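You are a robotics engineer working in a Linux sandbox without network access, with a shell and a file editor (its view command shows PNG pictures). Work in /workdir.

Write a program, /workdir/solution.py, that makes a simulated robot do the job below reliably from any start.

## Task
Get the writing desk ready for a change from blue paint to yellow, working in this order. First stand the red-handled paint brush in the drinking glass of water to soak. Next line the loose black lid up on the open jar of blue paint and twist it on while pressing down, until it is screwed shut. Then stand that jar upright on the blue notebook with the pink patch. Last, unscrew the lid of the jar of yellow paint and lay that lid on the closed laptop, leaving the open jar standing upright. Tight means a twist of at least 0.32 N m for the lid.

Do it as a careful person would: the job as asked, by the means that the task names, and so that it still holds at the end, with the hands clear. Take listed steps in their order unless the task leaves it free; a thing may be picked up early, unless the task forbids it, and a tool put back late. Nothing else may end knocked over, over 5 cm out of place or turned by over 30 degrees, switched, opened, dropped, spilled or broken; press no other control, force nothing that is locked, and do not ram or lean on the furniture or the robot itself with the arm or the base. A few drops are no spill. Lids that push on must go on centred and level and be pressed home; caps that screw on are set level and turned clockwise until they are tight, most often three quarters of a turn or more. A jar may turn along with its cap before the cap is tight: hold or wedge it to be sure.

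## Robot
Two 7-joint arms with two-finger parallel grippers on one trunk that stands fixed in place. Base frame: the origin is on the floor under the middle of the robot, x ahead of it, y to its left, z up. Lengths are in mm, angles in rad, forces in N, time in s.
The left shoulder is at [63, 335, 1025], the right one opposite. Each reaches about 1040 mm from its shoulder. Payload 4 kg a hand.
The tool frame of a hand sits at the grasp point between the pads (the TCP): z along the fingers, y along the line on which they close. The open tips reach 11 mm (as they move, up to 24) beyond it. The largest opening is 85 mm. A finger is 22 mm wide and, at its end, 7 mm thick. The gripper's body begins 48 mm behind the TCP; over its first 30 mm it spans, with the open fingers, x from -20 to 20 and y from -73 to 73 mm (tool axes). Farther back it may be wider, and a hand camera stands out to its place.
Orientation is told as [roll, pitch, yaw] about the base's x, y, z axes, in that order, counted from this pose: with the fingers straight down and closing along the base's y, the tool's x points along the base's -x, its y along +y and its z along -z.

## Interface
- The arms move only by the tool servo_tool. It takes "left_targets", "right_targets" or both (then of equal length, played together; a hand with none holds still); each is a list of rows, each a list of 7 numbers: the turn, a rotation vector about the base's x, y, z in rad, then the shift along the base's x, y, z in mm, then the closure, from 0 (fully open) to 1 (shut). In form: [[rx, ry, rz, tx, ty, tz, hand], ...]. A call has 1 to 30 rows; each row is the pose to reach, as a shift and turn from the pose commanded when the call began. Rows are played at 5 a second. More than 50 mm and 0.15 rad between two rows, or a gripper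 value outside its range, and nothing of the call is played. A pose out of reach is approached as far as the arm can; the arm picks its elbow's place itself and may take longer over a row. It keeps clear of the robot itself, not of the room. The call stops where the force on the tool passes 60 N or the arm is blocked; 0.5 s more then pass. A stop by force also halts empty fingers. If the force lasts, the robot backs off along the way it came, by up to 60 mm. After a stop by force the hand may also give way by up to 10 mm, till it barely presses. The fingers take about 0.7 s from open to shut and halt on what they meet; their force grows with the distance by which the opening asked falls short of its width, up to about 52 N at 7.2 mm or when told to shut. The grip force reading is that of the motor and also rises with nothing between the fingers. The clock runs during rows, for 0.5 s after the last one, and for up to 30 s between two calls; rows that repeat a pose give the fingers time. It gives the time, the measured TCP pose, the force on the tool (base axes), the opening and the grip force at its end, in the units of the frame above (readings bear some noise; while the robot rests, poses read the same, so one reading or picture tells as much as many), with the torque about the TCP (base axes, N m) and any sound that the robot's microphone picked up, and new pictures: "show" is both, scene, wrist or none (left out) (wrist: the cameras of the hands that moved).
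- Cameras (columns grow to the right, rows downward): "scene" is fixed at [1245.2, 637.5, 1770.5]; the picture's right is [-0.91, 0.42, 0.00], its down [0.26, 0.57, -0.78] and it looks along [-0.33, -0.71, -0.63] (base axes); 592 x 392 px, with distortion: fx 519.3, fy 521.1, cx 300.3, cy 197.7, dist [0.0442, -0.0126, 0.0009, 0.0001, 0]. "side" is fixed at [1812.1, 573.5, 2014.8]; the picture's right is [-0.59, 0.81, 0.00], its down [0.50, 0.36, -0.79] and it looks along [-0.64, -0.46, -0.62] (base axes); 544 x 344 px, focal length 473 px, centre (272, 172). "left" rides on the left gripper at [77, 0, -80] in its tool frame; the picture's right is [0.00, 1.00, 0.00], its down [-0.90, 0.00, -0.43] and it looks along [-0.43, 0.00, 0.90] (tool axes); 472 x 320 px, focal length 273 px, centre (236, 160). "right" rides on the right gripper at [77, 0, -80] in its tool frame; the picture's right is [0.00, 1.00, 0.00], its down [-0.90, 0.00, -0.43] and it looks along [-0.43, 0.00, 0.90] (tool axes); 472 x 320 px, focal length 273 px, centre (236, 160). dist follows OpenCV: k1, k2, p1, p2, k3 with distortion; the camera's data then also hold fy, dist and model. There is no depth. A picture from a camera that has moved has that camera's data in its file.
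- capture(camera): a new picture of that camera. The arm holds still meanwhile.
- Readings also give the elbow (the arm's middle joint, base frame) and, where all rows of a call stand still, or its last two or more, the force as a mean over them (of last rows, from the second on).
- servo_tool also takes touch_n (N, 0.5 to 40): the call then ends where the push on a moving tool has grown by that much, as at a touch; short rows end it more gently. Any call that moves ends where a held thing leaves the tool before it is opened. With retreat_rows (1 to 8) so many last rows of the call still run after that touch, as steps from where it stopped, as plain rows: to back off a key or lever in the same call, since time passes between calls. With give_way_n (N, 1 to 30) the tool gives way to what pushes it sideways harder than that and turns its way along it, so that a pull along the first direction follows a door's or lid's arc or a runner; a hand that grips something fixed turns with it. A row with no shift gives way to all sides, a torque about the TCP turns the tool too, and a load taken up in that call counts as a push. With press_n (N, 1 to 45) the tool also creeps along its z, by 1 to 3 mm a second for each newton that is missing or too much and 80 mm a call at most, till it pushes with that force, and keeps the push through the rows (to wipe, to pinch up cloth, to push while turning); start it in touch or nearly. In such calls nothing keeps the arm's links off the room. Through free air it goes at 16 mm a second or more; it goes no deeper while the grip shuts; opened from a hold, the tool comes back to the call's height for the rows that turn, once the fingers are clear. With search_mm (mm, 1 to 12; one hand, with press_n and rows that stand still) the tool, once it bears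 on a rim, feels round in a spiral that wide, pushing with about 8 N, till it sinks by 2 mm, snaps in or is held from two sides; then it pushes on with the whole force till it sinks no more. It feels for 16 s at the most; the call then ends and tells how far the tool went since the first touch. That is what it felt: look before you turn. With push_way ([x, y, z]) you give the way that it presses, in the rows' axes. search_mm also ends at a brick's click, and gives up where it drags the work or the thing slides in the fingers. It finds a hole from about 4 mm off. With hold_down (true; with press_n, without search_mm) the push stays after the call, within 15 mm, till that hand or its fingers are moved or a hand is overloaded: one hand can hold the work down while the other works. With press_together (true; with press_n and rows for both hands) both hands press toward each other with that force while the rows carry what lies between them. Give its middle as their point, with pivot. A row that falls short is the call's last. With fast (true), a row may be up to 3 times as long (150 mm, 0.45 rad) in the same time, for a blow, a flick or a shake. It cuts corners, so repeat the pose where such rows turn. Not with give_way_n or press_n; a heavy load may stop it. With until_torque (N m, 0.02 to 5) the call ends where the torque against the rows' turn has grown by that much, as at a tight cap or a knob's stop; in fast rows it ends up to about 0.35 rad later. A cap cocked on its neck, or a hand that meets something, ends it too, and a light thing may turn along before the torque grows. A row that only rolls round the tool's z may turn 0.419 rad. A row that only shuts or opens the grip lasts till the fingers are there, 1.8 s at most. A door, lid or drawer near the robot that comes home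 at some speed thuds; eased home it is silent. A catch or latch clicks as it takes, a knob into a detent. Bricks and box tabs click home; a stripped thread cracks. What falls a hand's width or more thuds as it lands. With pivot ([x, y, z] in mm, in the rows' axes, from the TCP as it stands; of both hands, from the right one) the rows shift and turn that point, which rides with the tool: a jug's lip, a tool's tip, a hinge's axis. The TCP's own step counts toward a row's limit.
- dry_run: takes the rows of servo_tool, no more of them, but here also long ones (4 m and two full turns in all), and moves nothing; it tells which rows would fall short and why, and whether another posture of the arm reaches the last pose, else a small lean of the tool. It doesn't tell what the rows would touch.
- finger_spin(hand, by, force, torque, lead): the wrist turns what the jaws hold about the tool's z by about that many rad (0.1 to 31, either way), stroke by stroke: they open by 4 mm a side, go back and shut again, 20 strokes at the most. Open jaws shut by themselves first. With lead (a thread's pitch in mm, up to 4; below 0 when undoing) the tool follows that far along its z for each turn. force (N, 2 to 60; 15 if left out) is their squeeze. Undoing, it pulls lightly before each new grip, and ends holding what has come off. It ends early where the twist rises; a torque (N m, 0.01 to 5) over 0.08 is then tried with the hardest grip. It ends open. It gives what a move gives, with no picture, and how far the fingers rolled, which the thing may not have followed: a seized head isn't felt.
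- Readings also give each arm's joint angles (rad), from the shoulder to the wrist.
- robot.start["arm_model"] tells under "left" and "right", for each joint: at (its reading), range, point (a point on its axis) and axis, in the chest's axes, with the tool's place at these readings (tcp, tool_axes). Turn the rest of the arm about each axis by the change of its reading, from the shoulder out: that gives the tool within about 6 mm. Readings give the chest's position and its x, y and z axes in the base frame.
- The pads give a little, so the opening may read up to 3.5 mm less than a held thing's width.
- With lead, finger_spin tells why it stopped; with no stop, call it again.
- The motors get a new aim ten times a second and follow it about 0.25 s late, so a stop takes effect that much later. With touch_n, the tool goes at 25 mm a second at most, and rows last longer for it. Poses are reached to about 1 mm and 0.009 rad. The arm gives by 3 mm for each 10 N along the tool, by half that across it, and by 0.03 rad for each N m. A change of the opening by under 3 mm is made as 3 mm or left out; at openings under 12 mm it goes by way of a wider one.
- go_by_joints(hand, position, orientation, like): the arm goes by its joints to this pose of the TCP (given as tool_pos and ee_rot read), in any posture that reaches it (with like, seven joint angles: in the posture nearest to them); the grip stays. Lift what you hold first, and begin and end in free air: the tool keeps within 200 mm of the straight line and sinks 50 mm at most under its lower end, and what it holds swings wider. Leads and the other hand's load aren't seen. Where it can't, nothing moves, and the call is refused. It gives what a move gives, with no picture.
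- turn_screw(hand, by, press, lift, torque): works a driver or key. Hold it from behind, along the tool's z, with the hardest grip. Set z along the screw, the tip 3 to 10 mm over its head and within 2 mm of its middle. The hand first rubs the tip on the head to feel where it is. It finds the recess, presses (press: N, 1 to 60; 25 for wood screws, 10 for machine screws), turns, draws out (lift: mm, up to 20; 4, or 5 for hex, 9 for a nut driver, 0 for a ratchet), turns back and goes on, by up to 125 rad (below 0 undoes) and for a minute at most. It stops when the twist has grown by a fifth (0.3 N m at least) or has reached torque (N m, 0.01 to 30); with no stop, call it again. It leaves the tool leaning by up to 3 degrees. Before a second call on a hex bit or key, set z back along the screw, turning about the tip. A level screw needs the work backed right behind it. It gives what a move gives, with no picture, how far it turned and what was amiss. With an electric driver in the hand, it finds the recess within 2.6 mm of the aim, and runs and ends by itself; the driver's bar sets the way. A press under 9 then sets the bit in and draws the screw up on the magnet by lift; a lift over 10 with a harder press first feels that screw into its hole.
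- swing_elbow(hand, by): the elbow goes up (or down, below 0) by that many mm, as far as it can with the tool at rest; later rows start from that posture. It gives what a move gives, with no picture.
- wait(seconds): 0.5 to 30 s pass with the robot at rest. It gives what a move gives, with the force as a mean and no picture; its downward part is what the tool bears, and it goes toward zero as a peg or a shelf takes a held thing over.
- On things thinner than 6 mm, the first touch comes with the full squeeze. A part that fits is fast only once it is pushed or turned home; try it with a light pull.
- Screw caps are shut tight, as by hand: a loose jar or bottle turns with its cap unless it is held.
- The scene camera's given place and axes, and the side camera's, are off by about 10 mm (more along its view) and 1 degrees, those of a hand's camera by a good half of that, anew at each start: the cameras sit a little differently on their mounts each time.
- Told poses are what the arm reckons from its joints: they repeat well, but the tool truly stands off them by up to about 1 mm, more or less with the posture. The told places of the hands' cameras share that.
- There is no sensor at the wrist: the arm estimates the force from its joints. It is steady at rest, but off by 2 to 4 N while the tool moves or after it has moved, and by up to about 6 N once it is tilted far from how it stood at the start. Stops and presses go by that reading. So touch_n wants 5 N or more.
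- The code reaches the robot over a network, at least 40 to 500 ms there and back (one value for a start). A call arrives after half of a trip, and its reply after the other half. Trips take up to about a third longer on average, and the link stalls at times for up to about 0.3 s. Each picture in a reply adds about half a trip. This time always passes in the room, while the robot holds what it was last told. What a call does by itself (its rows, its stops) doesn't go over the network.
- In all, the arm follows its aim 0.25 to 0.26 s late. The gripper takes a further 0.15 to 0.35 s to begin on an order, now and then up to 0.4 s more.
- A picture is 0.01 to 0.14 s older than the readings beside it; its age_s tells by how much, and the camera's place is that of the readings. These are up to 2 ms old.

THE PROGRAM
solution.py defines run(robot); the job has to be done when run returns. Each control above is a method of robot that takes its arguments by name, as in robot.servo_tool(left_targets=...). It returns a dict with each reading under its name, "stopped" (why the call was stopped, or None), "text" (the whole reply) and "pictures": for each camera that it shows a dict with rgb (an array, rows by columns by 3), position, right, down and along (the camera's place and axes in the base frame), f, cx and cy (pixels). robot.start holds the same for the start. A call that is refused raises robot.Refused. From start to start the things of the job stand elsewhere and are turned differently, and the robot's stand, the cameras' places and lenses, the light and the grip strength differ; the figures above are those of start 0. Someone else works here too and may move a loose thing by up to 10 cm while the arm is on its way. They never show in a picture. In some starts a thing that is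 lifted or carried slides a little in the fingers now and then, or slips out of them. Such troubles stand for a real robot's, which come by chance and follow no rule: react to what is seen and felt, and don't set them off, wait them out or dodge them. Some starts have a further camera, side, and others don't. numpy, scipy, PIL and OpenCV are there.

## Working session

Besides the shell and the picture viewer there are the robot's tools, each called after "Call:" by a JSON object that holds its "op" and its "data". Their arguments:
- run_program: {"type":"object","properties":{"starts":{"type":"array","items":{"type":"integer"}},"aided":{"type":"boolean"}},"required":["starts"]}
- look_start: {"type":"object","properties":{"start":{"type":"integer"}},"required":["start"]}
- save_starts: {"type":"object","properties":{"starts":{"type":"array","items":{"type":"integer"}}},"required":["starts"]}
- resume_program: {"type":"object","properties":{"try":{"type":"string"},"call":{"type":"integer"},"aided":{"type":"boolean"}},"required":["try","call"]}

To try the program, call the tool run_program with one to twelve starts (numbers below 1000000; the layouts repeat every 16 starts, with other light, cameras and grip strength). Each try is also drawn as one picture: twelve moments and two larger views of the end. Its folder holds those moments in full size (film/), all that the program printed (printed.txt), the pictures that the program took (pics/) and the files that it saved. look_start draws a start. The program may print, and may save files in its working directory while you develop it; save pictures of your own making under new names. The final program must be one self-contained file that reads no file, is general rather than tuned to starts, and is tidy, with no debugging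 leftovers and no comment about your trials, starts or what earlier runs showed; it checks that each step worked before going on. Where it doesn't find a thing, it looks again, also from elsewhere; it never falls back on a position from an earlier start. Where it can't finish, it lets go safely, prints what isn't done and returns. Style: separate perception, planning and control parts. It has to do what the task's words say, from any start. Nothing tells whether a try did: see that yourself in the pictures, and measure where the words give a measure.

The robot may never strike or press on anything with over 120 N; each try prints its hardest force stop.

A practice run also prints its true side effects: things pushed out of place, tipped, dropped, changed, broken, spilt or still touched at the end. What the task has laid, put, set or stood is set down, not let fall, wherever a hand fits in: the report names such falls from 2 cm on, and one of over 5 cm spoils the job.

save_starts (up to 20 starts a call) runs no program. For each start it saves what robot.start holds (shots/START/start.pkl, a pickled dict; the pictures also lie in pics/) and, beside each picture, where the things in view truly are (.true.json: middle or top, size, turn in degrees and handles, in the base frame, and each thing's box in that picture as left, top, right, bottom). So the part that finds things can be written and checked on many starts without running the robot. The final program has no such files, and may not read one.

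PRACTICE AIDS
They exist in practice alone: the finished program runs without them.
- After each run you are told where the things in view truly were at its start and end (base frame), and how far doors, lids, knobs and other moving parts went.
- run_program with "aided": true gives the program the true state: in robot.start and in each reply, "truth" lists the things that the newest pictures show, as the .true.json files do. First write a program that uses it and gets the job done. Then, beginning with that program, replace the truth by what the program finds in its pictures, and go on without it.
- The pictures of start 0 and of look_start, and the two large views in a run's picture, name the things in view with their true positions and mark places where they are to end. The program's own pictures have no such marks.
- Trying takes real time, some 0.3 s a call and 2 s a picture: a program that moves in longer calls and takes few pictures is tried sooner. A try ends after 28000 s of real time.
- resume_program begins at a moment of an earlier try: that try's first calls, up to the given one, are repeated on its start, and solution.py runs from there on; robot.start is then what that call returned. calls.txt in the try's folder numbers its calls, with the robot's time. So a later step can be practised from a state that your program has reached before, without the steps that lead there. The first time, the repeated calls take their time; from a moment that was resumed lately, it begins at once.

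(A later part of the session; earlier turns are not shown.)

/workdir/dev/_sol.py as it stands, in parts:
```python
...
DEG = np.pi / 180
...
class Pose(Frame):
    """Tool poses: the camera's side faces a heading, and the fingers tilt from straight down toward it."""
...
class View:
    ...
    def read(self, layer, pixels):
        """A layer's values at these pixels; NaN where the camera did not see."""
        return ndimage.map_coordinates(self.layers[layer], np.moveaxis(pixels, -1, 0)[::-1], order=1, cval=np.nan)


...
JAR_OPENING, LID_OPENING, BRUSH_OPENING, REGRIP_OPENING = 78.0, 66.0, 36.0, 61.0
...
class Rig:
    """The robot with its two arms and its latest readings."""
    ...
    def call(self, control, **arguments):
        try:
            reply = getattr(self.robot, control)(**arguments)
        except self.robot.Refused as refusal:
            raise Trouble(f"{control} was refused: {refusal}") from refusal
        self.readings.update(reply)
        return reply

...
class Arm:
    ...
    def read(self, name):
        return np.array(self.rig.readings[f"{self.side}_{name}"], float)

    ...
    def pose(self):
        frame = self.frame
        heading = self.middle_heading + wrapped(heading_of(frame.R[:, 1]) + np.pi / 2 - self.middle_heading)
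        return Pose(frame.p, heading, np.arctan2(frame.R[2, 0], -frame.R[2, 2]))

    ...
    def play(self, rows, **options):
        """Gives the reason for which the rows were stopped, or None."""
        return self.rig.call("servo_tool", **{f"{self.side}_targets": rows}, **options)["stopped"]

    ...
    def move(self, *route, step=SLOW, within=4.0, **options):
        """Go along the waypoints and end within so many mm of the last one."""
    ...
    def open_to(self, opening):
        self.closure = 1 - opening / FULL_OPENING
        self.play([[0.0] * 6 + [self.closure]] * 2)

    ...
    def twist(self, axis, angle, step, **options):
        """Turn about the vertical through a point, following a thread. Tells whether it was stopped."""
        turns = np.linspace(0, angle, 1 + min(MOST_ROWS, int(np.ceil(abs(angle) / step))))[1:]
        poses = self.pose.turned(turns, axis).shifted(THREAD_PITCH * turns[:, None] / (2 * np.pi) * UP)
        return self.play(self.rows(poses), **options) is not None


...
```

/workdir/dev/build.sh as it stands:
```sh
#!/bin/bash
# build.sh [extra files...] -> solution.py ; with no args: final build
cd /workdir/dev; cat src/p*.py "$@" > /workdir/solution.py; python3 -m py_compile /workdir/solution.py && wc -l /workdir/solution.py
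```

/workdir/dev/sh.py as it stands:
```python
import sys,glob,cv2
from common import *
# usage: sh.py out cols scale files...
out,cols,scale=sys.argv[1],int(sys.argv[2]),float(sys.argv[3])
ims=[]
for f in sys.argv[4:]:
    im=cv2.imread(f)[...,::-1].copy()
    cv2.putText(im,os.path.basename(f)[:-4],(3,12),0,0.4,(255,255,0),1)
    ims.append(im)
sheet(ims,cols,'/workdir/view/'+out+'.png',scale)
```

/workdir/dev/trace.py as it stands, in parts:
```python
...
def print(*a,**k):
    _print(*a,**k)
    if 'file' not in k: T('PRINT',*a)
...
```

```bash
cd /workdir/dev && for r in 031_start3008 031_start3026 031_start3044 031_start3061 032_start3073 032_start3110 032_start3161 032_start3178 032_start3195 032_start3229 033_start3091 033_start3127 033_start3144 033_start3212 033_start3246 033_start3263; do python3 - $r <<'E'
import sys,re
r=sys.argv[1]
L=[l for l in open(f'/workdir/runs/{r}/trace.txt')]
def z(l): return re.search(r'\[(\S+) (\S+) (\S+)\] h',l).groups()
g=[l for l in L if 'close_blue_jar/take/grasp' in l][0]
first=L.index(g)
tw=[i for i,l in enumerate(L) if 'screw_on/twist' in l]
s=L[tw[0]-1]
print(r[-4:], 'grip',z(g)[2],re.search(r' w(\S+)',g).group(1),'seat',z(s)[2],re.search(r' w(\S+)',s).group(1),'search' if 'search' in s else '', 'twists',[ (z(L[i])[2], round(float(z(L[i])[0])-float(z(s)[0]),1), round(float(z(L[i])[1])-float(z(s)[1]),1)) for i in tw[:3]])
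E
done
```

```text
3008 grip 784.9 ork/close_blue_jar/take/grasp/open_to seat 847.6 ork/close_blue_jar/seat_lid/touch_down/creep  twists [('839.2', 0.2, -0.8), ('841.9', 0.0, -1.9), ('841.8', 0.1, -1.7)]
3026 grip 784.2 ork/close_blue_jar/take/grasp/open_to seat 845.1 ork/close_blue_jar/seat_lid/touch_down/creep  twists [('842.4', 2.4, 2.0), ('841.3', 1.1, 3.1), ('842.8', -0.1, 0.1)]
3044 grip 796.0 ork/close_blue_jar/take/grasp/open_to seat 845.7 ork/close_blue_jar/seat_lid search twists [('844.6', -0.5, -1.8), ('840.8', -0.5, 0.0), ('843.0', -1.4, -1.6)]
3061 grip 783.6 ork/close_blue_jar/take/grasp/open_to seat 844.0 ork/close_blue_jar/seat_lid/touch_down/creep  twists [('841.9', 1.9, 0.5), ('841.6', 1.1, -0.5), ('843.2', 1.2, 0.2)]
3073 grip 783.3 ork/close_blue_jar/take/grasp/open_to seat 847.2 ork/close_blue_jar/seat_lid/touch_down/creep  twists [('837.9', -1.3, -0.8), ('842.6', -0.5, -0.9), ('842.6', -0.5, -0.1)]
3110 grip 784.1 ork/close_blue_jar/take/grasp/open_to seat 844.0 ork/close_blue_jar/seat_lid/touch_down/creep  twists [('842.6', 0.5, 0.4), ('842.0', 0.3, -0.8), ('842.9', -0.3, 0.2)]
3161 grip 796.0 ork/close_blue_jar/take/grasp/open_to seat 845.9 ork/close_blue_jar/seat_lid search twists [('844.3', 2.8, -3.5), ('841.9', 0.2, -1.9), ('842.5', 0.0, -2.8)]
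3178 grip 784.1 ork/close_blue_jar/take/grasp/open_to seat 845.9 ork/close_blue_jar/seat_lid search twists [('844.9', 2.7, 2.7), ('841.8', 3.6, 1.7), ('841.1', 4.0, 1.4)]
3195 grip 795.8 ork/close_blue_jar/take/grasp/open_to seat 845.4 ork/close_blue_jar/seat_lid search twists [('844.3', -0.4, -2.8), ('842.7', -1.6, -0.7), ('841.2', -1.3, -0.5)]
3229 grip 784.5 ork/close_blue_jar/take/grasp/open_to seat 844.5 ork/close_blue_jar/seat_lid search twists [('842.9', 1.2, 0.1), ('842.2', 1.8, -1.2), ('842.9', 0.5, -0.2)]
3091 grip 784.2 ork/close_blue_jar/take/grasp/open_to seat 840.9 ork/close_blue_jar/seat_lid search twists [('839.3', 3.1, -0.9), ('841.3', 2.4, -1.9), ('842.8', 2.1, -0.7)]
3127 grip 784.2 ork/close_blue_jar/take/grasp/open_to seat 846.1 ork/close_blue_jar/seat_lid/touch_down/creep  twists [('845.3', 2.1, -1.9)]
3144 grip 784.0 ork/close_blue_jar/take/grasp/open_to seat 844.4 ork/close_blue_jar/seat_lid/touch_down/creep  twists [('842.6', 0.7, -0.6), ('841.2', 1.3, 0.9), ('842.5', 1.4, -0.1)]
3212 grip 784.5 ork/close_blue_jar/take/grasp/open_to seat 844.9 ork/close_blue_jar/seat_lid search twists [('843.1', 2.8, -2.5), ('841.5', 2.0, -1.7), ('843.0', 1.4, -2.0)]
3246 grip 784.6 ork/close_blue_jar/take/grasp/open_to seat 844.2 ork/close_blue_jar/seat_lid search twists [('842.4', 2.6, -1.9), ('841.9', 1.6, 0.2), ('842.8', 0.6, -2.2)]
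3263 grip 784.7 ork/close_blue_jar/take/grasp/open_to seat 844.0 ork/close_blue_jar/seat_lid search twists [('842.5', 0.6, -2.1), ('841.8', -0.6, -0.4), ('842.3', -1.3, -2.2)]
```

```bash
cd /workdir/dev && cat > x5.py <<'E'


def run(robot):
    rig = Rig(robot)
    R, L = rig.right, rig.left
    R.closure = L.closure = 1.0
    def show(tag):
        for cam in ("left", "right"):
            rig.call("capture", camera=cam)
        print(tag, R.pose.p.round(1), round(R.opening, 1), R.read("ft_force"), R.read("ft_torque"))
    show("seated")
    jar = np.array([653.0, -310.1, 761.0])
    for k in range(3):
        R.twist(jar, -40 * DEG, 0.08, press_n=10, push_way=[0, 0, -1], until_torque=0.45)
        show("twisted")
    R.open_to(REGRIP_OPENING)
    show("opened")
E
./build.sh x5.py
```

```text
1774 /workdir/solution.py
```

Call:
{"op": "resume_program", "data": {"try": "033_start3127", "call": 82}}

```text
start 3127: the program ran to its end; ended at 183 s after 14 calls; force stops 0; side effects: open jar is still touched; picture: runs/034_start3127/film.png
truly, at the start (base frame, mm): paint brush middle [469.0, -532.0, 776.0], turned -135.0 degrees; water glass top [717.0, -436.0, 770.0], turned -21.0 degrees; paint jar middle [653.0, -311.0, 795.0], turned -152.0 degrees; notebook middle [541.0, -541.0, 766.0], turned 138.0 degrees; paint jar middle [785.0, -234.0, 795.0], turned 135.0 degrees; laptop middle [996.0, -317.0, 766.0], turned 53.0 degrees; desk lamp arm middle [621.0, -737.0, 1034.0], turned to -0.3 degrees (shut -10.0, open 80.0); desk lamp head middle [683.0, -682.0, 1223.0], turned to 0.0 degrees (shut -50.0, open 10.0); lid middle [615.0, -389.0, 769.0], turned 135.0 degrees; desk lamp switch middle [598.0, -670.0, 795.0], turned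 to -0.0 degrees (shut 0.0, open 50.0); drinking glass middle [717.0, -435.0, 823.0], turned -21.0 degrees; knitted scarf middle [349.0, 177.0, 699.0], its own corners [[333.0, 95.0, 504.0], [515.0, 234.0, 557.0], [347.0, 238.0, 382.0], [291.0, 152.0, 388.0]], 12% lying open; desk lamp middle [617.0, -695.0, 789.0], turned 135.0 degrees; potted snake plant middle [375.0, -847.0, 895.0], turned 135.0 degrees; charm drawing middle [568.0, -878.0, 1009.0], turned 171.0 degrees; binder clip jaw middle [852.0, -613.0, 1139.0], turned to -0.0 degrees (shut 0.0, open 30.0)
truly, at the end (base frame, mm): paint brush middle [739.0, -456.0, 878.0], turned -126.0 degrees; water glass top [717.0, -436.0, 770.0], turned -21.0 degrees; paint jar middle [653.0, -311.0, 795.0], turned -152.0 degrees; notebook middle [541.0, -541.0, 766.0], turned 138.0 degrees; paint jar middle [785.0, -234.0, 795.0], turned 135.0 degrees; laptop middle [996.0, -317.0, 766.0], turned 53.0 degrees; lid middle [653.0, -311.0, 829.0], turned 130.0 degrees; drinking glass middle [717.0, -435.0, 823.0], turned -21.0 degrees; lid middle [786.0, -234.0, 826.0], turned 135.0 degrees; woven desk mat middle [934.0, -276.0, 761.0], its own corners [[1313.0, -157.0, 761.0], [1058.0, 103.0, 761.0], [558.0, -386.0, 761.0], [812.0, -645.0, 761.0]], 100% lying open; laptop lid middle [998.0, -319.0, 775.0], turned to -0.0 degrees (shut 0.0, open 105.0); desk tray middle [686.0, -679.0, 783.0], turned 135.0 degrees; desk lamp middle [617.0, -695.0, 789.0], turned 135.0 degrees; glasses case middle [755.0, -691.0, 784.0], turned 139.0 degrees; writing desk drawer middle [988.0, -136.0, 669.0], slid to 0.0 (shut 0.0, open 270.0); brush pen middle [926.0, -578.0, 995.0], turned -135.0 degrees
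truly, parts that move: desk lamp arm turns from -10 (shut) to 80 (open) degrees: -0.3 at the start, -0.3 to -0.3 on the way, -0.3 at the end; desk lamp head turns from -50 (shut) to 10 (open) degrees: 0 at the start, 0 to 0 on the way, 0 at the end; desk lamp switch turns from 0 (shut) to 50 (open) degrees: -0 at the start, -0 to -0 on the way, -0 at the end; binder clip jaw turns from 0 (shut) to 30 (open) degrees: -0 at the start, -0 to -0 on the way, -0 at the end; binder clip jaw turns from 0 (shut) to 30 (open) degrees: -0 at the start, -0 to -0 on the way, -0 at the end; binder clip jaw turns from 0 (shut) to 30 (open) degrees: -0 at the start, -0 to -0 on the way, -0 at the end; binder clip jaw turns from 0 (shut) to 30 (open) degrees: -0 at the start, -0 to -0 on the way, -0 at the end; laptop lid turns from 0 (shut) to 105 (open) degrees: -0 at the start, -0 to -0 on the way, -0 at the end
seated [ 653.1 -309.8  845.9] 49.6 [ 0.6 -0.5  2.2] [ 0.13  0.08 -0.06]
twisted [ 655.9 -311.4  845.4] 49.6 [ 1.4 -1.3  7.5] [0.13 0.08 0.02]
twisted [ 654.1 -313.1  845.5] 49.6 [ 1.5 -0.6  9. ] [-0.23  0.06 -0.02]
twisted [ 651.2 -311.9  845.1] 49.6 [-1.9 -1.1  9.6] [ 0.28 -0.1  -0.01]
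opened [ 651.1 -312.   845.4] 61.5 [0.1 0.8 0.9] [-0.02  0.05  0.02]
```

```bash
cd /workdir/dev && ls ../runs/034_start3127/pics | tail -12; python3 sh.py a 4 0.8 $(ls ../runs/034_start3127/pics/*.png | tail -10)
```

```text
110_left.json
110_left.png
111_right.json
111_right.png
114_left.json
114_left.png
115_right.json
115_right.png
117_left.json
117_left.png
118_right.json
118_right.png
```

View /workdir/view/a.png

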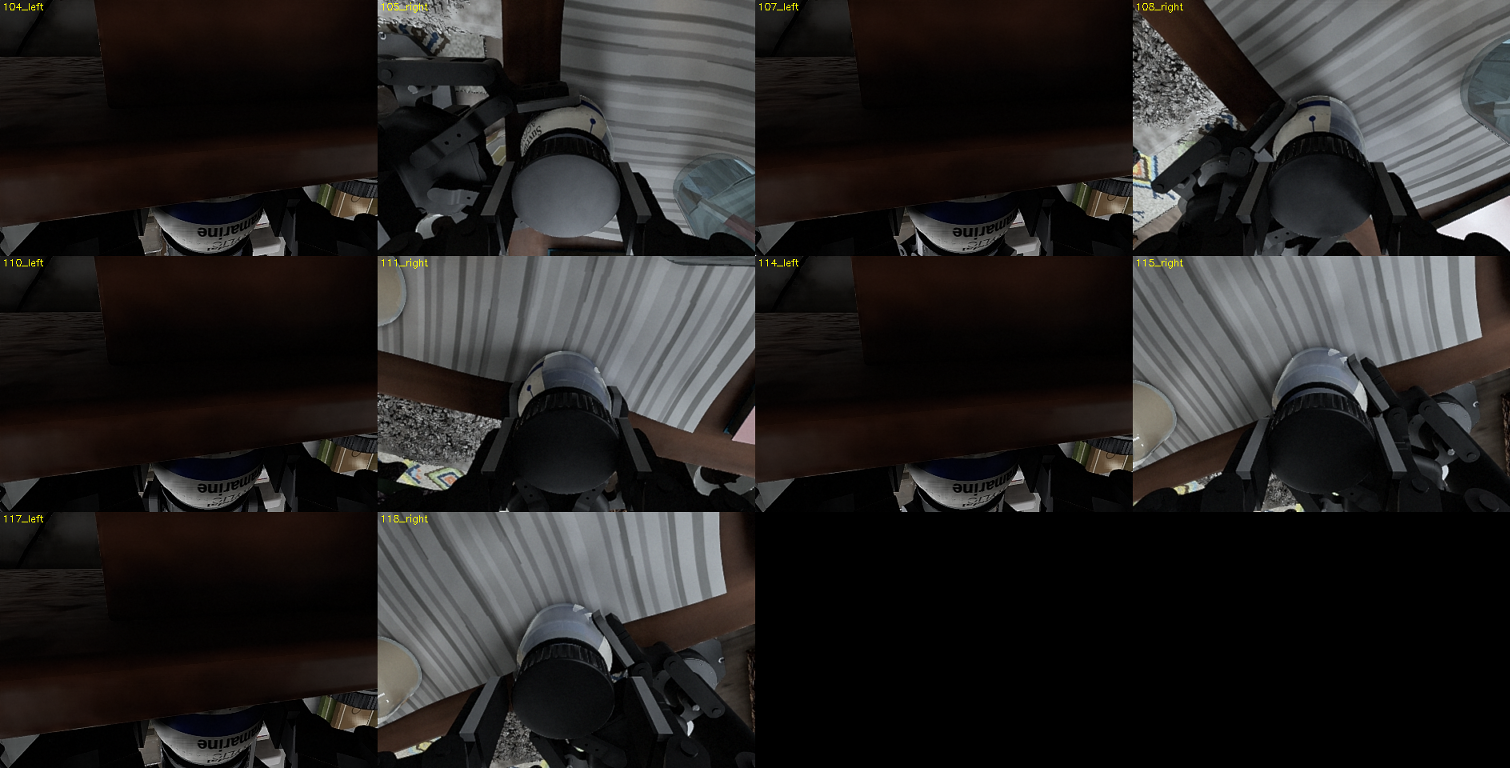

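```bash
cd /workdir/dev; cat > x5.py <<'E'


def run(robot):
    rig = Rig(robot)
    R, L = rig.right, rig.left
    R.closure = L.closure = 1.0
    def show(tag):
        r = rig.call("capture", camera="right")
        lids = [t for t in r.get("truth", []) if "lid" in str(t.get("name", t))[:40] and "laptop" not in str(t)[:60]]
        print(tag, R.pose.p.round(1), round(R.opening, 1), R.read("ft_force"), [{k: v for k, v in t.items() if k not in ("box", "boxes", "name")} for t in lids][:1])
    show("air")
    for z in (861, 855, 852, 849, 846):
        R.move(Pose([653.2, -309.8, z], 50 * DEG), step=1.5, within=1.0)
        show("down")
    stop = R.play([[0.0] * 6 + [1.0]] * 2, press_n=10, search_mm=6)
    print(stop)
    show("searched")
E
./build.sh x5.py
```

```text
1774 /workdir/solution.py
```

Call:
{"op": "resume_program", "data": {"try": "033_start3127", "call": 76, "aided": true}}

```text
start 3127: the program ran to its end; ended at 191 s after 13 calls; force stops 0; side effects: open jar is still touched; open jar/cap is still touched; picture: runs/035_start3127/film.png
truly, at the start (base frame, mm): paint brush middle [469.0, -532.0, 776.0], turned -135.0 degrees; water glass top [717.0, -436.0, 770.0], turned -21.0 degrees; paint jar middle [653.0, -311.0, 795.0], turned -152.0 degrees; notebook middle [541.0, -541.0, 766.0], turned 138.0 degrees; paint jar middle [785.0, -234.0, 795.0], turned 135.0 degrees; laptop middle [996.0, -317.0, 766.0], turned 53.0 degrees; desk lamp arm middle [621.0, -737.0, 1034.0], turned to -0.3 degrees (shut -10.0, open 80.0); desk lamp head middle [683.0, -682.0, 1223.0], turned to 0.0 degrees (shut -50.0, open 10.0); lid middle [615.0, -389.0, 769.0], turned 135.0 degrees; desk lamp switch middle [598.0,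 -670.0, 795.0], turned to -0.0 degrees (shut 0.0, open 50.0); drinking glass middle [717.0, -435.0, 823.0], turned -21.0 degrees; knitted scarf middle [349.0, 177.0, 699.0], its own corners [[333.0, 95.0, 504.0], [515.0, 234.0, 557.0], [347.0, 238.0, 382.0], [291.0, 152.0, 388.0]], 12% lying open; desk lamp middle [617.0, -695.0, 789.0], turned 135.0 degrees; potted snake plant middle [375.0, -847.0, 895.0], turned 135.0 degrees; charm drawing middle [568.0, -878.0, 1009.0], turned 171.0 degrees; binder clip jaw middle [852.0, -613.0, 1139.0], turned to -0.0 degrees (shut 0.0, open 30.0)
truly, at the end (base frame, mm): paint brush middle [739.0, -456.0, 878.0], turned -126.0 degrees; water glass top [717.0, -436.0, 770.0], turned -21.0 degrees; paint jar middle [650.0, -316.0, 795.0], turned -152.0 degrees; notebook middle [541.0, -541.0, 766.0], turned 138.0 degrees; paint jar middle [785.0, -234.0, 795.0], turned 135.0 degrees; laptop middle [996.0, -317.0, 766.0], turned 53.0 degrees; lid middle [652.0, -316.0, 836.0], turned -104.0 degrees; drinking glass middle [717.0, -435.0, 823.0], turned -21.0 degrees; lid middle [786.0, -234.0, 826.0], turned 135.0 degrees; woven desk mat middle [934.0, -276.0, 761.0], its own corners [[1313.0, -157.0, 761.0], [1058.0, 103.0, 761.0], [558.0, -386.0, 761.0], [812.0, -645.0, 761.0]], 100% lying open; laptop lid middle [998.0, -319.0, 775.0], turned to -0.0 degrees (shut 0.0, open 105.0); desk tray middle [686.0, -679.0, 783.0], turned 135.0 degrees; desk lamp middle [617.0, -695.0, 789.0], turned 135.0 degrees; glasses case middle [755.0, -691.0, 784.0], turned 139.0 degrees; writing desk drawer middle [988.0, -136.0, 669.0], slid to 0.0 (shut 0.0, open 270.0); brush pen middle [926.0, -578.0, 995.0], turned -135.0 degrees
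truly, parts that move: desk lamp arm turns from -10 (shut) to 80 (open) degrees: -0.3 at the start, -0.3 to -0.3 on the way, -0.3 at the end; desk lamp head turns from -50 (shut) to 10 (open) degrees: 0 at the start, 0 to 0 on the way, 0 at the end; desk lamp switch turns from 0 (shut) to 50 (open) degrees: -0 at the start, -0 to -0 on the way, -0 at the end; binder clip jaw turns from 0 (shut) to 30 (open) degrees: -0 at the start, -0 to -0 on the way, -0 at the end; binder clip jaw turns from 0 (shut) to 30 (open) degrees: -0 at the start, -0 to -0 on the way, -0 at the end; binder clip jaw turns from 0 (shut) to 30 (open) degrees: -0 at the start, -0 to -0 on the way, -0 at the end; binder clip jaw turns from 0 (shut) to 30 (open) degrees: -0 at the start, -0 to -0 on the way, -0 at the end; laptop lid turns from 0 (shut) to 105 (open) degrees: -0 at the start, -0 to -0 on the way, -0 at the end
air [ 652.8 -310.2  871.9] 49.6 [ 1.2 -0.1  1.2] [{'centre': [654.0, -309.0, 863.0], 'size': [51.0, 51.0, 14.0], 'yaw': -104.0, 'tilt': 1, 'foot_top_z': [856.0, 870.0]}]
down [ 653.  -310.3  861.6] 49.6 [-0.1 -0.1  2.4] [{'centre': [654.0, -308.0, 852.0], 'size': [51.0, 51.0, 14.0], 'yaw': -104.0, 'tilt': 1, 'foot_top_z': [845.0, 860.0]}]
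down [ 653.8 -309.6  855. ] 49.6 [-0.3  0.   1.9] [{'centre': [655.0, -308.0, 846.0], 'size': [51.0, 51.0, 14.0], 'yaw': -104.0, 'tilt': 1, 'foot_top_z': [839.0, 853.0]}]
down [ 652.9 -310.2  851.7] 49.6 [-0.1 -0.6  1.5] [{'centre': [654.0, -308.0, 842.0], 'size': [51.0, 51.0, 14.0], 'yaw': -104.0, 'tilt': 1, 'foot_top_z': [835.0, 850.0]}]
down [ 653.  -309.8  849.3] 49.6 [-0.7 -0.1  1.5] [{'centre': [654.0, -308.0, 840.0], 'size': [51.0, 51.0, 14.0], 'yaw': -104.0, 'tilt': 1, 'foot_top_z': [833.0, 847.0]}]
down [ 653.9 -309.5  845.8] 49.6 [0.4 0.1 1.3] [{'centre': [655.0, -308.0, 837.0], 'size': [51.0, 51.0, 14.0], 'yaw': -104.0, 'tilt': 1, 'foot_top_z': [829.0, 844.0]}]
None
searched [ 650.9 -317.8  845.5] 49.6 [1.5 4.  7.3] [{'centre': [652.0, -316.0, 836.0], 'size': [51.0, 51.0, 14.0], 'yaw': -104.0, 'tilt': 1, 'foot_top_z': [829.0, 844.0]}]
```

```bash
cd /workdir/dev; cat > x5.py <<'E'


def run(robot):
    for _ in range(30):
        robot.wait(seconds=30)
E
./build.sh x5.py; cat src/p2_perception.py
```

```text
1762 /workdir/solution.py


# ======================================================================================
# Perception: pictures, the hand cameras' true mounts, and finding things
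# ======================================================================================

def ramp(value, start, end):
    """Rises from 0 at start to 1 at end."""
    return np.clip((value - start) / (end - start), 0, 1)


def corners_of(boxes):
    picks = np.array(list(itertools.product((0, 1), repeat=3)))
    return boxes[:, picks, np.arange(3)]


def smoothed(picture):
    return cv2.GaussianBlur(np.float32(picture["rgb"]), (0, 0), 0.7) + 4


def white_of(pictures):
    """The colour of the bright, nearly colourless parts of the pictures."""
    log = np.log(np.concatenate([smoothed(picture)[::3, ::3].reshape(-1, 3) for picture in pictures]))
    log = log[log.mean(1) >= np.median(log.mean(1))]
    grey, cast = log.mean(1), np.zeros(3)
    for tolerance in (0.15, 0.08, 0.05):
        off = abs(log - grey[:, None] - cast).max(1)
        neutral = off <= max(tolerance, np.percentile(off, 1))
        cast = np.median(log[neutral] - grey[neutral, None], 0)
    return np.exp(cast + np.median(grey[neutral]))


@dataclass(frozen=True)
class Calibration:
    mount: np.ndarray  # how a camera sits off its told pose: mm and mrad in its own axes
    white: np.ndarray  # the colour in which it shows light grey


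class View:
    """A hand camera's picture. Blockers are sets of points whose outlines hide the room."""

    def __init__(self, picture, blockers=(), calibration=None):
        self.picture, self.blockers = picture, blockers
        self.calibration = calibration or Calibration(np.zeros(6), white_of([picture]))
        self.told = Frame(picture["position"], np.stack([picture[key] for key in ("right", "down", "along")], -1))
        self.camera = self.mounted(self.calibration.mount)
        self.focal, self.middle = picture["f"], np.array([picture["cx"], picture["cy"]]) - 0.5

    def mounted(self, mount):
        return Frame(self.told.to_base(mount[:3]), self.told.R @ Rotation.from_rotvec(mount[3:] / 1000).as_matrix())

    def project(self, points):
        seen = self.camera.to_own(points)
        return self.middle + self.focal * seen[..., :2] / np.maximum(seen[..., 2:], 1.0)

    @cached_property
    def hidden(self):
        mask = np.zeros(self.picture["rgb"].shape[:2], np.uint8)
        for points in self.blockers:
            if self.camera.to_own(points)[:, 2].max() > 20:
                cv2.fillConvexPoly(mask, cv2.convexHull(np.int32(self.project(points).clip(-9999, 9999))), 1)
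        return cv2.dilate(mask, np.ones((11, 11))) > 0

    @cached_property
    def layers(self):
        """Maps of how much each pixel looks like each material, free of the camera's colour cast."""
        colour = smoothed(self.picture) / self.calibration.white
        light = colour.mean(-1)
        green, blue = np.moveaxis(np.diff(np.log(colour)), -1, 0)  # against red, against green
        warm = -(green + blue)
        bright = colour.max(-1)
        dimness = bright / np.maximum(cv2.morphologyEx(bright, cv2.MORPH_CLOSE, np.ones((91, 91))), 0.85)
        on_black = np.float32(cv2.dilate(dimness, np.ones((7, 7))) < 0.6)
        around = cv2.blur(light * on_black, (41, 41)) / np.maximum(cv2.blur(on_black, (41, 41)), 1e-3)
        red = ramp(green, -0.05, -0.8) * ramp(blue, -0.22, -0.1)
        layers = {
            "shade": -light,
            "black": ramp(dimness, 0.62, 0.47) * ramp(np.hypot(green, blue), 0.45, 0.3),  # even where it shines
            "gloom": np.where(on_black, np.clip(4 * (around / light - 1), -0.5, 1), np.nan),  # shadows on black
            "colour": ramp(np.hypot(green, blue), 0.1, 0.22) * ramp(light, 0.15, 0.3),
            "wood": ramp(warm, 0.18, 0.35) * ramp(blue, -0.02, -0.08),
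            "navy": ramp(blue, 0.3, 0.7),
            "yellow": ramp(blue, -0.35, -0.7) * ramp(green, -0.5, -0.35),
            "red": red,
            "streak": red * (cv2.dilate(cv2.erode(red, np.ones((13, 13))), np.ones((31, 31))) < 0.5),  # red and thin
            "tint": ramp(green, 0.02, 0.11) * ramp(green, 0.5, 0.35) * ramp(light, 0.25, 0.4),
            "cover": np.max([ramp(green, 0.15, 0.4) * ramp(blue, 0.1, 0.17) * ramp(light, 0.5, 0.7),  # light blue
                             ramp(green, -0.05, -0.12) * ramp(blue, -0.06, -0.02) * ramp(light, 0.8, 1.0),  # pink
                             ramp(light + abs(green), 1.3, 1.5) * ramp(light, 0.85, 1.05)], 0),  # either, under the lamp
        }
        return {name: np.where(self.hidden, np.nan, layer) for name, layer in layers.items()}

    def seen_in(self, frame):
        """The same view, of points that are given in this frame."""
        view = copy.copy(self)
        view.hidden, view.camera = self.hidden, Frame(frame.to_own(self.camera.p), frame.R.T @ self.camera.R)
        return view

    def read(self, layer, pixels):
        """A layer's values at these pixels; NaN where the camera did not see."""
        return ndimage.map_coordinates(self.layers[layer], np.moveaxis(pixels, -1, 0)[::-1], order=1, cval=np.nan)


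def mean_seen(values, axis=0):
    """The mean of the values that are not NaN; NaN where there is none."""
    count = np.isfinite(values).sum(axis)
    return np.where(count > 0, np.nansum(values, axis) / np.maximum(count, 1), np.nan)


# Edges of a wide open finger in the tool's frame: their two ends, and a small step to the darker side
FINGER_EDGES = np.array([[(11, 43.6, -24), (11, 43.6, 8), (0, -0.4, 0)], [(11, 49, -24), (11, 49, -4), (0, 0.4, 0)],
                         [(11, 44, -25), (11, 48.5, -25), (0, 0, -0.5)], [(-7, 42.5, 10.3), (7, 42.5, 10.3), (0, 0, -1.2)],
                         [(-11, 42.5, -20), (-11, 42.5, 6), (0.8, 0, 0)]])


def fit_fingers(views, hand, mount):
    """The mount, shifted so that the open fingers show where they are. The hand is that of the last view."""
    light = np.log(np.mean([smoothed(view.picture) for view in views], (0, -1)))
    start, end, darker = np.moveaxis(np.r_[FINGER_EDGES, FINGER_EDGES * (1, -1, 1)], 1, 0)
    view, points = views[-1], np.linspace(start, end, 10)
    sides = view.told.to_own(hand.to_base(np.array([points - darker, points + darker]).reshape(2, -1, 3)))
    for step in (0.7, 0.15):
        shifts = mount[:3] + step * (np.indices((21, 21, 21)).reshape(3, -1).T - 10)
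        seen = (sides[:, None] - shifts[:, None]) @ Rotation.from_rotvec(mount[3:] / 1000).as_matrix()
        pixels = view.middle + view.focal * seen[..., :2] / seen[..., 2:]
        bright, dark = ndimage.map_coordinates(light, np.moveaxis(pixels, -1, 0)[::-1], order=1, cval=np.nan)
        mount = np.r_[shifts[np.argmax(np.nansum(bright - dark, -1))], mount[3:]]
    return mount


def calibrate(views, hand):
    """A camera's calibration: the mount for which its fingers fit and the rays to matched features meet."""
    sift, matcher, features, pairs = cv2.SIFT_create(contrastThreshold=0.02), cv2.BFMatcher(), [], []
    for view in views:
        free = np.uint8(~ndimage.binary_dilation(view.hidden, iterations=12))
        keys, descriptors = sift.detectAndCompute(cv2.cvtColor(view.picture["rgb"], cv2.COLOR_RGB2GRAY), free)
        if len(keys) > 8:
            spots = (cv2.KeyPoint_convert(keys) - 0.25 - view.middle) / view.focal
            features.append((view, np.c_[spots, np.ones(len(keys))], descriptors))

    def misses(mount, first, second, rays_a, rays_b):
        a, b = first.mounted(mount), second.mounted(mount)
        base, rays_a, rays_b = unit(b.p - a.p), rays_a @ a.R.T, rays_b @ b.R.T
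        across_a, across_b = np.cross(base, rays_a), np.cross(base, rays_b)
        spread = np.hypot(length((across_a @ b.R)[:, :2]), length((across_b @ a.R)[:, :2]))
        return first.focal * np.sum(rays_a * across_b, 1) / spread

    for (first, rays_a, codes_a), (second, rays_b, codes_b) in itertools.combinations(features, 2):
        matches = [(best.queryIdx, best.trainIdx) for best, runner_up in matcher.knnMatch(codes_a, codes_b, k=2)
                   if best.distance < 0.75 * runner_up.distance]
        if len(matches) >= 8 and length(first.told.p - second.told.p) > 20:
            a, b = np.transpose(matches)
            likely = abs(misses(np.zeros(6), first, second, rays_a[a], rays_b[b])) < 10
            if likely.sum() >= 8:
                pairs.append((first, second, rays_a[a][likely], rays_b[b][likely]))

    def residuals(mount):
        return np.concatenate([misses(mount, *pair) for pair in pairs] + [mount / [12, 12, 12, 20, 20, 20]])

    mount = np.zeros(6)
    for scale in (2.0, 0.6):
        mount = optimize.least_squares(residuals, mount, loss="cauchy", f_scale=scale).x
    for _ in range(3):
        mount = fit_fingers(views, hand, mount)
        mount[3:] = optimize.least_squares(lambda turn: residuals(np.r_[mount[:3], turn]), mount[3:],
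                                           loss="cauchy", f_scale=0.6).x
    return Calibration(mount, white_of([view.picture for view in views]))


@dataclass(frozen=True)
class Edge:
    """Points of an outline in a thing's own frame, with more of a layer inside than outside."""
    layer: str
    points: np.ndarray
    outward: np.ndarray
    side: int = 0  # 1: counts only where it faces away from the camera, -1: toward it


def circle(layer, radius, height, side):
    outward = level(np.arange(0, 360, 8) * DEG)
    return Edge(layer, radius * outward + height * UP, outward, side)


def polygon(layer, corners, height, side=0, count=20):
    """The sides through these corners, which run counterclockwise round the thing."""
    corners = np.c_[corners, np.full(len(corners), height)]
    runs = np.diff(corners, axis=0)
    points = corners[:-1] + np.linspace(0.08, 0.92, count)[:, None, None] * runs
    return Edge(layer, points.reshape(-1, 3), np.tile(unit(np.cross(runs, UP)), (count, 1)), side)


@dataclass(frozen=True)
class Look:
    """How a thing shows in pictures: a patch of some material for finding, edges for measuring."""
    layer: str
    heights: tuple  # of the patch, above the thing's foot
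    pattern: callable  # tells which offsets (x, y) lie on the patch and which beside it
    reach: float  # of the pattern
    edges: tuple
    least: float  # the score from which the thing counts as seen
    headings: tuple = (0.0,)  # the ways it can be turned


def round_look(layer, heights, radius, edges, least):
    def disc(x, y):
        return np.hypot(x, y) < radius - 4, abs(np.hypot(x, y) - radius - 13) < 5
    return Look(layer, heights, disc, radius + 20, edges, least)


def slab_look(layer, size, height, near_height):
    def rectangle(x, y):
        inset = np.minimum(size[0] / 2 - abs(x), size[1] / 2 - abs(y))
        return inset > 3, abs(inset + 14) < 9
    corners = np.array([(1, 1), (-1, 1), (-1, -1), (1, -1), (1, 1)]) * size / 2
    edges = polygon(layer, corners, height, 1), polygon(layer, corners, near_height, -1)
    return Look(layer, (height,), rectangle, np.hypot(*size) / 2 + 30, edges, 0.45, np.arange(0, 180, 3) * DEG)


def desk_pattern(x, y):
    """From the desk's corner, x in depth: bare wood and notebook have colour, the mat and the room little."""
    return ((x > 0) & (x < 38) & (y > 0) & (y < 600) | (x > 0) & (x < 240) & (y > 0) & (y < 60),
            (abs(x - 170) < 170) & (abs(y + 30) < 28) | (abs(x - 80) < 34) & (abs(y - 420) < 170))


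def brush_pattern(x, y):
    """From the brush's middle, x toward the end of the tapering handle."""
    half_width = np.interp(x, (0, 120), (BRUSH_RADIUS, 0.5))
    flanks = (abs(x - 20) < 100) & (abs(abs(y) - 10) < 3)
    return (x > FERRULE) & (x < 120) & (abs(y) < half_width), flanks | (x < FERRULE) & (x > -120) & (abs(y) < 9)


def shadow_pattern(x, y):
    """On the black laptop, a black lid shows only by the shadow round it."""
    return abs(np.hypot(x, y) - 28) < 5, abs(np.hypot(x, y) - 52) < 6


FERRULE = -78.0  # where the red handle begins, from the brush's middle
DESK = Look("colour", (0.0,), desk_pattern, 620, (polygon("wood", [(0, 620), (0, 0), (230, 0)], 0.0, 1, 40),),
            0.5, np.arange(-72, -17, 3) * DEG)
NOTEBOOK = slab_look("cover", NOTEBOOK_SIZE, NOTEBOOK_Z - MAT_Z, NOTEBOOK_Z - MAT_Z)
LAPTOP = slab_look("black", LAPTOP_SIZE, LAPTOP_Z - MAT_Z, 0.0)
BRUSH = Look("red", (BRUSH_RADIUS,), brush_pattern, 125,
             (polygon("red", [(110, 2), (0, 4.2), (FERRULE, 3), (FERRULE, -3), (0, -4.2), (110, -2)], BRUSH_RADIUS),),
             0.2, np.arange(0, 360, 2) * DEG)
LID = round_look("black", (LID_HEIGHT,), LID_RADIUS, (circle("shade", 25.3, 12, 1), circle("shade", 25.3, 0, -1)), 0.62)
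LID_ON_BLACK = Look("gloom", (6.0,), shadow_pattern, 60, (circle("gloom", 34, 0, 0),), 0.6)
CAPPED_JAR = round_look("black", (CAPPED_HEIGHT,), LID_RADIUS,
                        (circle("shade", 25.3, 70, 1), circle("shade", 25, 52, -1)), 0.6)
BLUE_JAR = round_look("navy", (55.0,), 19,
                      (circle("navy", 22.5, 44, 1), circle("navy", 21, 66, -1), circle("shade", 25, 52, -1)), 0.35)
YELLOW_JAR = round_look("yellow", (55.0,), 19, (circle("shade", 25, 52, -1),), 0.3)
GLASS = round_look("tint", (40.0, 80.0, 120.0), 38, (circle("tint", 41.5, 124, 1), circle("tint", 32, 1, -1)), 0.3)


def square_grid(reach, step):
    """Horizontal offsets round zero."""
    steps = np.arange(-reach, reach + step / 2, step)
    return np.stack(np.meshgrid(steps, steps, [0.0], indexing="ij"), -1)[:, :, 0]


def peak(score):
    return np.unravel_index(np.argmax(score), score.shape)


def pattern_scores(views, look, feet, headings):
    """How well a thing would explain the views, for each heading and each cell of a grid."""
    plan = mean_seen(np.array([view.read(look.layer, view.project(feet + height * UP))
                               for view in views for height in look.heights]))
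    step_i, step_j = (at_height(step - feet[0, 0], 0) for step in (feet[1, 0], feet[0, 1]))
    cells = np.arange(-int(look.reach / length(step_i)), int(look.reach / length(step_i)) + 1)
    offsets = cells[:, None, None] * step_i + cells[None, :, None] * step_j
    images = np.float32(np.nan_to_num(plan)), np.float32(np.isfinite(plan))

    def mean_over(region):
        kernel = np.float32(region / region.sum())
        total, seen = (cv2.filter2D(image, -1, kernel, borderType=cv2.BORDER_CONSTANT) for image in images)
        return total / np.maximum(seen, 0.7)

    regions = (look.pattern(offsets @ level(heading), offsets @ level(heading + np.pi / 2)) for heading in headings)
    return np.array([mean_over(on) - mean_over(beside) for on, beside in regions])


def edge_contrast(view, edge, feet, heading):
    """The step of a layer across an outline, summed, with the thing at each cell of a grid."""
    turn = Rotation.from_rotvec(heading * UP)
    points, outward, middle = turn.apply(edge.points), turn.apply(edge.outward), feet.mean((0, 1))
    counts = edge.side * np.sum(outward * (middle + points - view.camera.p), -1) >= 0
    points, outward = points[counts], outward[counts]
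    origin = view.project(middle + points)
    along = unit(view.project(middle + points + np.cross(UP, outward)) - origin + 1e-9)
    across = view.project(middle + points + outward) - origin
    across = unit(across - np.sum(across * along, -1, keepdims=True) * along + 1e-9)
    pixels = view.project(feet[:, :, None] + points)
    return np.nansum(view.read(edge.layer, pixels - across) - view.read(edge.layer, pixels + across), -1)


def snap(views, look, foot, heading, reach):
    """Move and turn a thing's outline onto the edges that the views show."""
    turns = np.arange(-4, 5) * 0.6 * DEG if len(look.headings) > 1 else np.zeros(1)
    for _ in range(2):
        feet = foot + square_grid(reach, reach / 7)
        contrast = np.array([sum(edge_contrast(view, edge, feet, heading + turn) for view in views for edge in look.edges)
                             for turn in turns])
        best = peak(contrast)
        foot, heading, reach, turns = feet[best[1:]], heading + turns[best[0]], reach / 4, turns / 4
    return foot, heading


def find(views, look, feet, allowed=True, headings=None):
    """Foot and heading of a thing that stands at an allowed cell of a grid; None if it is not seen."""
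    headings = look.headings if headings is None else headings
    scores = pattern_scores(views, look, feet, headings) * allowed
    best = peak(scores)
    if scores[best] < look.least:
        return None
    return snap(views, look, feet[best[1:]], headings[best[0]], 2 * apart(feet[0, 0], feet[0, 1]) + 1)


def find_near(views, look, foot, heading=0.0, radius=12.0):
    """As find, for a thing that should still be about where it was."""
    feet = foot + square_grid(look.reach + radius, 2.0)
    headings = heading + np.arange(-8, 9, 2) * DEG if len(look.headings) > 1 else None
    return find(views, look, feet, apart(feet, foot) < radius, headings)


def find_desk(views):
    corners = [600.0, -250.0, DESK_Z] + square_grid(600, 6)
    found = find(views, DESK, corners, apart(corners, np.array([350.0, -500.0, 0.0])) < 280)
    return found and Desk(*found)


def look_of(world, name):
    if name in world.capped:
        return CAPPED_JAR
    return {"blue_jar": BLUE_JAR, "yellow_jar": YELLOW_JAR, "lid": LID, "glass": GLASS}[name]


def find_again(views, world, name, radius):
    """The foot of a round thing that is within so many mm of its known place, or None."""
    found = find_near(views, look_of(world, name), getattr(world, name), radius=radius)
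    return found and found[0]


def glass_change(before, after, glass):
    """The share of the glass's silhouette that differs between two views from one pose."""
    corners = before.project(glass + corners_of(np.array([[(-1, -1, 0), (1, 1, 1)]]))[0] * (50, 50, GLASS_HEIGHT))
    pixels = np.stack(np.meshgrid(*map(np.arange, corners.min(0), corners.max(0))), -1)
    then, now = before.read("tint", pixels), after.read("tint", pixels)
    return np.sum((abs(now - then) > 0.6) & (after.read("red", pixels) < 0.1)) / max(np.sum(then > 0.6), 1)


def brush_at(foot, heading):
    middle, half = foot + BRUSH_RADIUS * UP, BRUSH_LENGTH / 2 * level(heading)
    return Brush(middle - half, middle + half)


def find_brush_again(views, brush):
    """A brush that lies about where it did, or None."""
    found = find_near(views, BRUSH, brush.foot, brush.heading)
    return found and brush_at(*found)


def find_held_brush(view, hand, held):
    """How the brush lies between the fingers of the other hand, in that tool's frame; or None."""
    facing = np.sign(hand.to_own(view.camera.p)[1])
    plane = Frame(np.zeros(3), np.array([[1, 0, 0], [0, 0, facing], [0, -facing, 0]]))
    flat, view = held.mapped(plane.to_own), view.seen_in(hand).seen_in(plane)
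    middle = at_height(flat.at(BRUSH_LENGTH / 2), -BRUSH_RADIUS)
    feet = middle + square_grid(BRUSH.reach + 70, 2.0)
    found = find([view], BRUSH, feet, apart(feet, middle) < 70, flat.heading + np.arange(-60, 61, 2) * DEG)
    if found is None:
        return None
    seen = brush_at(*found).mapped(plane.to_base)
    slid = held.tip @ held.axis - seen.tip @ seen.axis  # its ends show poorly, and it only slides downward
    return seen.mapped(lambda points: points + (slid - np.clip(slid, 0, 15)) * seen.axis)


def find_standing_brush(views, glass):
    """The brush that stands on the floor of the glass and leans on its rim, or None."""
    floor = square_grid(24, 4).reshape(-1, 1, 3)
    tips = glass + GLASS_FLOOR * UP + floor[length(floor[:, 0]) <= 24]
    axes = unit(glass + GLASS_HEIGHT * UP + (GLASS_RADIUS - 7) * level(np.arange(0, 360, 4) * DEG) - tips)
    handles = tips[..., None, :] + np.arange(90, 225, 9)[:, None] * axes[..., None, :]
    redness = np.nan_to_num(mean_seen(np.array([view.read("streak", view.project(handles)) for view in views]))).mean(-1)
    tip, rim = peak(redness * (0.5 + length(axes[..., :2])))  # it tends to slide until it leans far
    return Brush(tips[tip, 0], tips[tip, 0] + BRUSH_LENGTH * axes[tip, rim]) if redness[tip, rim] > 0.45 else None


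def find_lying_brush(views, world):
    feet = world.desk.grid((-120, 900), (-150, 440), 2)
    feet[..., 2] = world.surface(feet)
    found = find(views, BRUSH, feet, open_desk(world.desk, feet))
    return found and brush_at(*found)


def open_desk(desk, feet, rim=0.0):
    """Which places are on the part of the desk that the job is about, so far from its edges and its tray."""
    along, deep = desk.coordinates(feet)
    return (along > 10 + rim) & (along < 820) & (deep > rim) & (deep < 400 - rim) & ((along > 255 + rim) | (deep < 235 - rim))


def find_jars(views, feet, allowed, before):
    """Feet by name, and which are capped. Capped jars look alike and are told by their last places."""
    jars, closed = {}, []
    opened = before.yellow_jar is not None and apart(feet, before.yellow_jar) < 130
    for name, look, likely in (("blue_jar", BLUE_JAR, True), ("yellow_jar", YELLOW_JAR, opened)):
        found = find(views, look, feet, allowed & likely)
        if found:
            jars[name], allowed = found[0], allowed & (apart(feet, found[0]) > 50)
    unseen = [name for name in ("blue_jar", "yellow_jar") if name not in jars]
    for _ in unseen:
        found = find(views, CAPPED_JAR, feet, allowed)
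        if not found:
            return jars, frozenset()
        closed, allowed = closed + [found[0]], allowed & (apart(feet, found[0]) > 50)
    if len(closed) == 2:
        if before.blue_jar is None:
            return jars, frozenset()
        closed = min(closed, closed[::-1], key=lambda pair: np.sqrt(apart(pair[0], before.blue_jar))
                     + np.sqrt(apart(pair[1], before.yellow_jar)))
    return {**jars, **dict(zip(unseen, closed))}, frozenset(unseen)


def find_things(views, before):
    """The world as the views show it, with None for what they do not show."""
    world = World(before.desk)
    for name, look, size, height in (("notebook", NOTEBOOK, NOTEBOOK_SIZE, NOTEBOOK_Z),
                                     ("laptop", LAPTOP, LAPTOP_SIZE, LAPTOP_Z)):
        found = find(views, look, world.desk.grid((-100, 1100), (-100, 460), 4))
        setattr(world, name, found and Slab(at_height(found[0], height), found[1], size))
    feet = world.desk.grid((-40, 960), (-40, 460), 3)
    feet[..., 2] = world.surface(feet)
    allowed = open_desk(world.desk, feet, 18)
    if world.laptop:
        allowed &= world.laptop.inset(feet) < -15
    jars, capped = find_jars(views, feet, allowed, before)
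    for jar in jars.values():
        allowed &= apart(feet, jar) > 50
    glass, lid = find(views, GLASS, feet, allowed), None
    if len(capped) < 2:
        lid = find(views, LID, feet, allowed) or world.laptop and find(views, LID_ON_BLACK, feet, world.laptop.inset(feet) > 22)
    world = replace(world, **jars, capped=capped, glass=glass and glass[0], lid=lid and lid[0])
    world.brush = (glass and find_standing_brush(views, world.glass)) or find_lying_brush(views, world)
    return world
```

Call:
{"op": "resume_program", "data": {"try": "033_start3127", "call": 1}}

```text
start 3127: the program ran to its end; ended at 920 s after 30 calls; force stops 0; side effects: none; picture: runs/036_start3127/film.png
truly, at the start (base frame, mm): paint brush middle [469.0, -532.0, 776.0], turned -135.0 degrees; water glass top [717.0, -436.0, 770.0], turned -21.0 degrees; paint jar middle [653.0, -311.0, 795.0], turned -152.0 degrees; notebook middle [541.0, -541.0, 766.0], turned 138.0 degrees; paint jar middle [785.0, -234.0, 795.0], turned 135.0 degrees; laptop middle [996.0, -317.0, 766.0], turned 53.0 degrees; desk lamp arm middle [621.0, -737.0, 1034.0], turned to -0.3 degrees (shut -10.0, open 80.0); desk lamp head middle [683.0, -682.0, 1223.0], turned to 0.0 degrees (shut -50.0, open 10.0); lid middle [615.0, -389.0, 769.0], turned 135.0 degrees; desk lamp switch middle [598.0, -670.0, 795.0], turned to -0.0 degrees (shut 0.0, open 50.0); drinking glass middle [717.0, -435.0, 823.0], turned -21.0 degrees; knitted scarf middle [349.0, 177.0, 699.0], its own corners [[333.0, 95.0, 504.0], [515.0, 234.0, 557.0], [347.0, 238.0, 382.0], [291.0, 152.0, 388.0]], 12% lying open; desk lamp middle [617.0, -695.0, 789.0], turned 135.0 degrees; potted snake plant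 middle [375.0, -847.0, 895.0], turned 135.0 degrees; charm drawing middle [568.0, -878.0, 1009.0], turned 171.0 degrees; binder clip jaw middle [852.0, -613.0, 1139.0], turned to -0.0 degrees (shut 0.0, open 30.0)
truly, at the end (base frame, mm): paint brush middle [469.0, -532.0, 776.0], turned -135.0 degrees; water glass top [717.0, -436.0, 770.0], turned -21.0 degrees; paint jar middle [653.0, -311.0, 795.0], turned -152.0 degrees; notebook middle [541.0, -541.0, 766.0], turned 138.0 degrees; paint jar middle [785.0, -234.0, 795.0], turned 135.0 degrees; laptop middle [996.0, -317.0, 766.0], turned 53.0 degrees; lid middle [615.0, -389.0, 769.0], turned 135.0 degrees; drinking glass middle [717.0, -435.0, 823.0], turned -21.0 degrees; lid middle [786.0, -234.0, 826.0], turned 135.0 degrees; desk lamp arm middle [621.0, -737.0, 1034.0], turned to -0.3 degrees (shut -10.0, open 80.0); desk lamp head middle [683.0, -682.0, 1223.0], turned to 0.0 degrees (shut -50.0, open 10.0); knitted scarf middle [349.0, 177.0, 699.0], its own corners [[333.0, 95.0, 504.0], [515.0, 234.0, 557.0], [347.0, 238.0, 382.0], [291.0, 152.0, 388.0]], 12% lying open; binder clip jaw middle [852.0, -613.0, 1139.0], turned to -0.0 degrees (shut 0.0, open 30.0); desk lamp middle [617.0, -695.0, 789.0], turned 135.0 degrees; binder clip jaw middle [875.0, -590.0, 1139.0], turned to -0.0 degrees (shut 0.0, open 30.0); desk tray middle [686.0, -679.0, 783.0], turned 135.0 degrees
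truly, parts that move: desk lamp arm turns from -10 (shut) to 80 (open) degrees: -0.3 at the start, -0.3 to -0.3 on the way, -0.3 at the end; desk lamp head turns from -50 (shut) to 10 (open) degrees: 0 at the start, 0 to 0 on the way, 0 at the end; desk lamp switch turns from 0 (shut) to 50 (open) degrees: -0 at the start, -0 to -0 on the way, -0 at the end; binder clip jaw turns from 0 (shut) to 30 (open) degrees: -0 at the start, -0 to -0 on the way, -0 at the end; binder clip jaw turns from 0 (shut) to 30 (open) degrees: -0 at the start, -0 to -0 on the way, -0 at the end; binder clip jaw turns from 0 (shut) to 30 (open) degrees: -0 at the start, -0 to -0 on the way, -0 at the end
```

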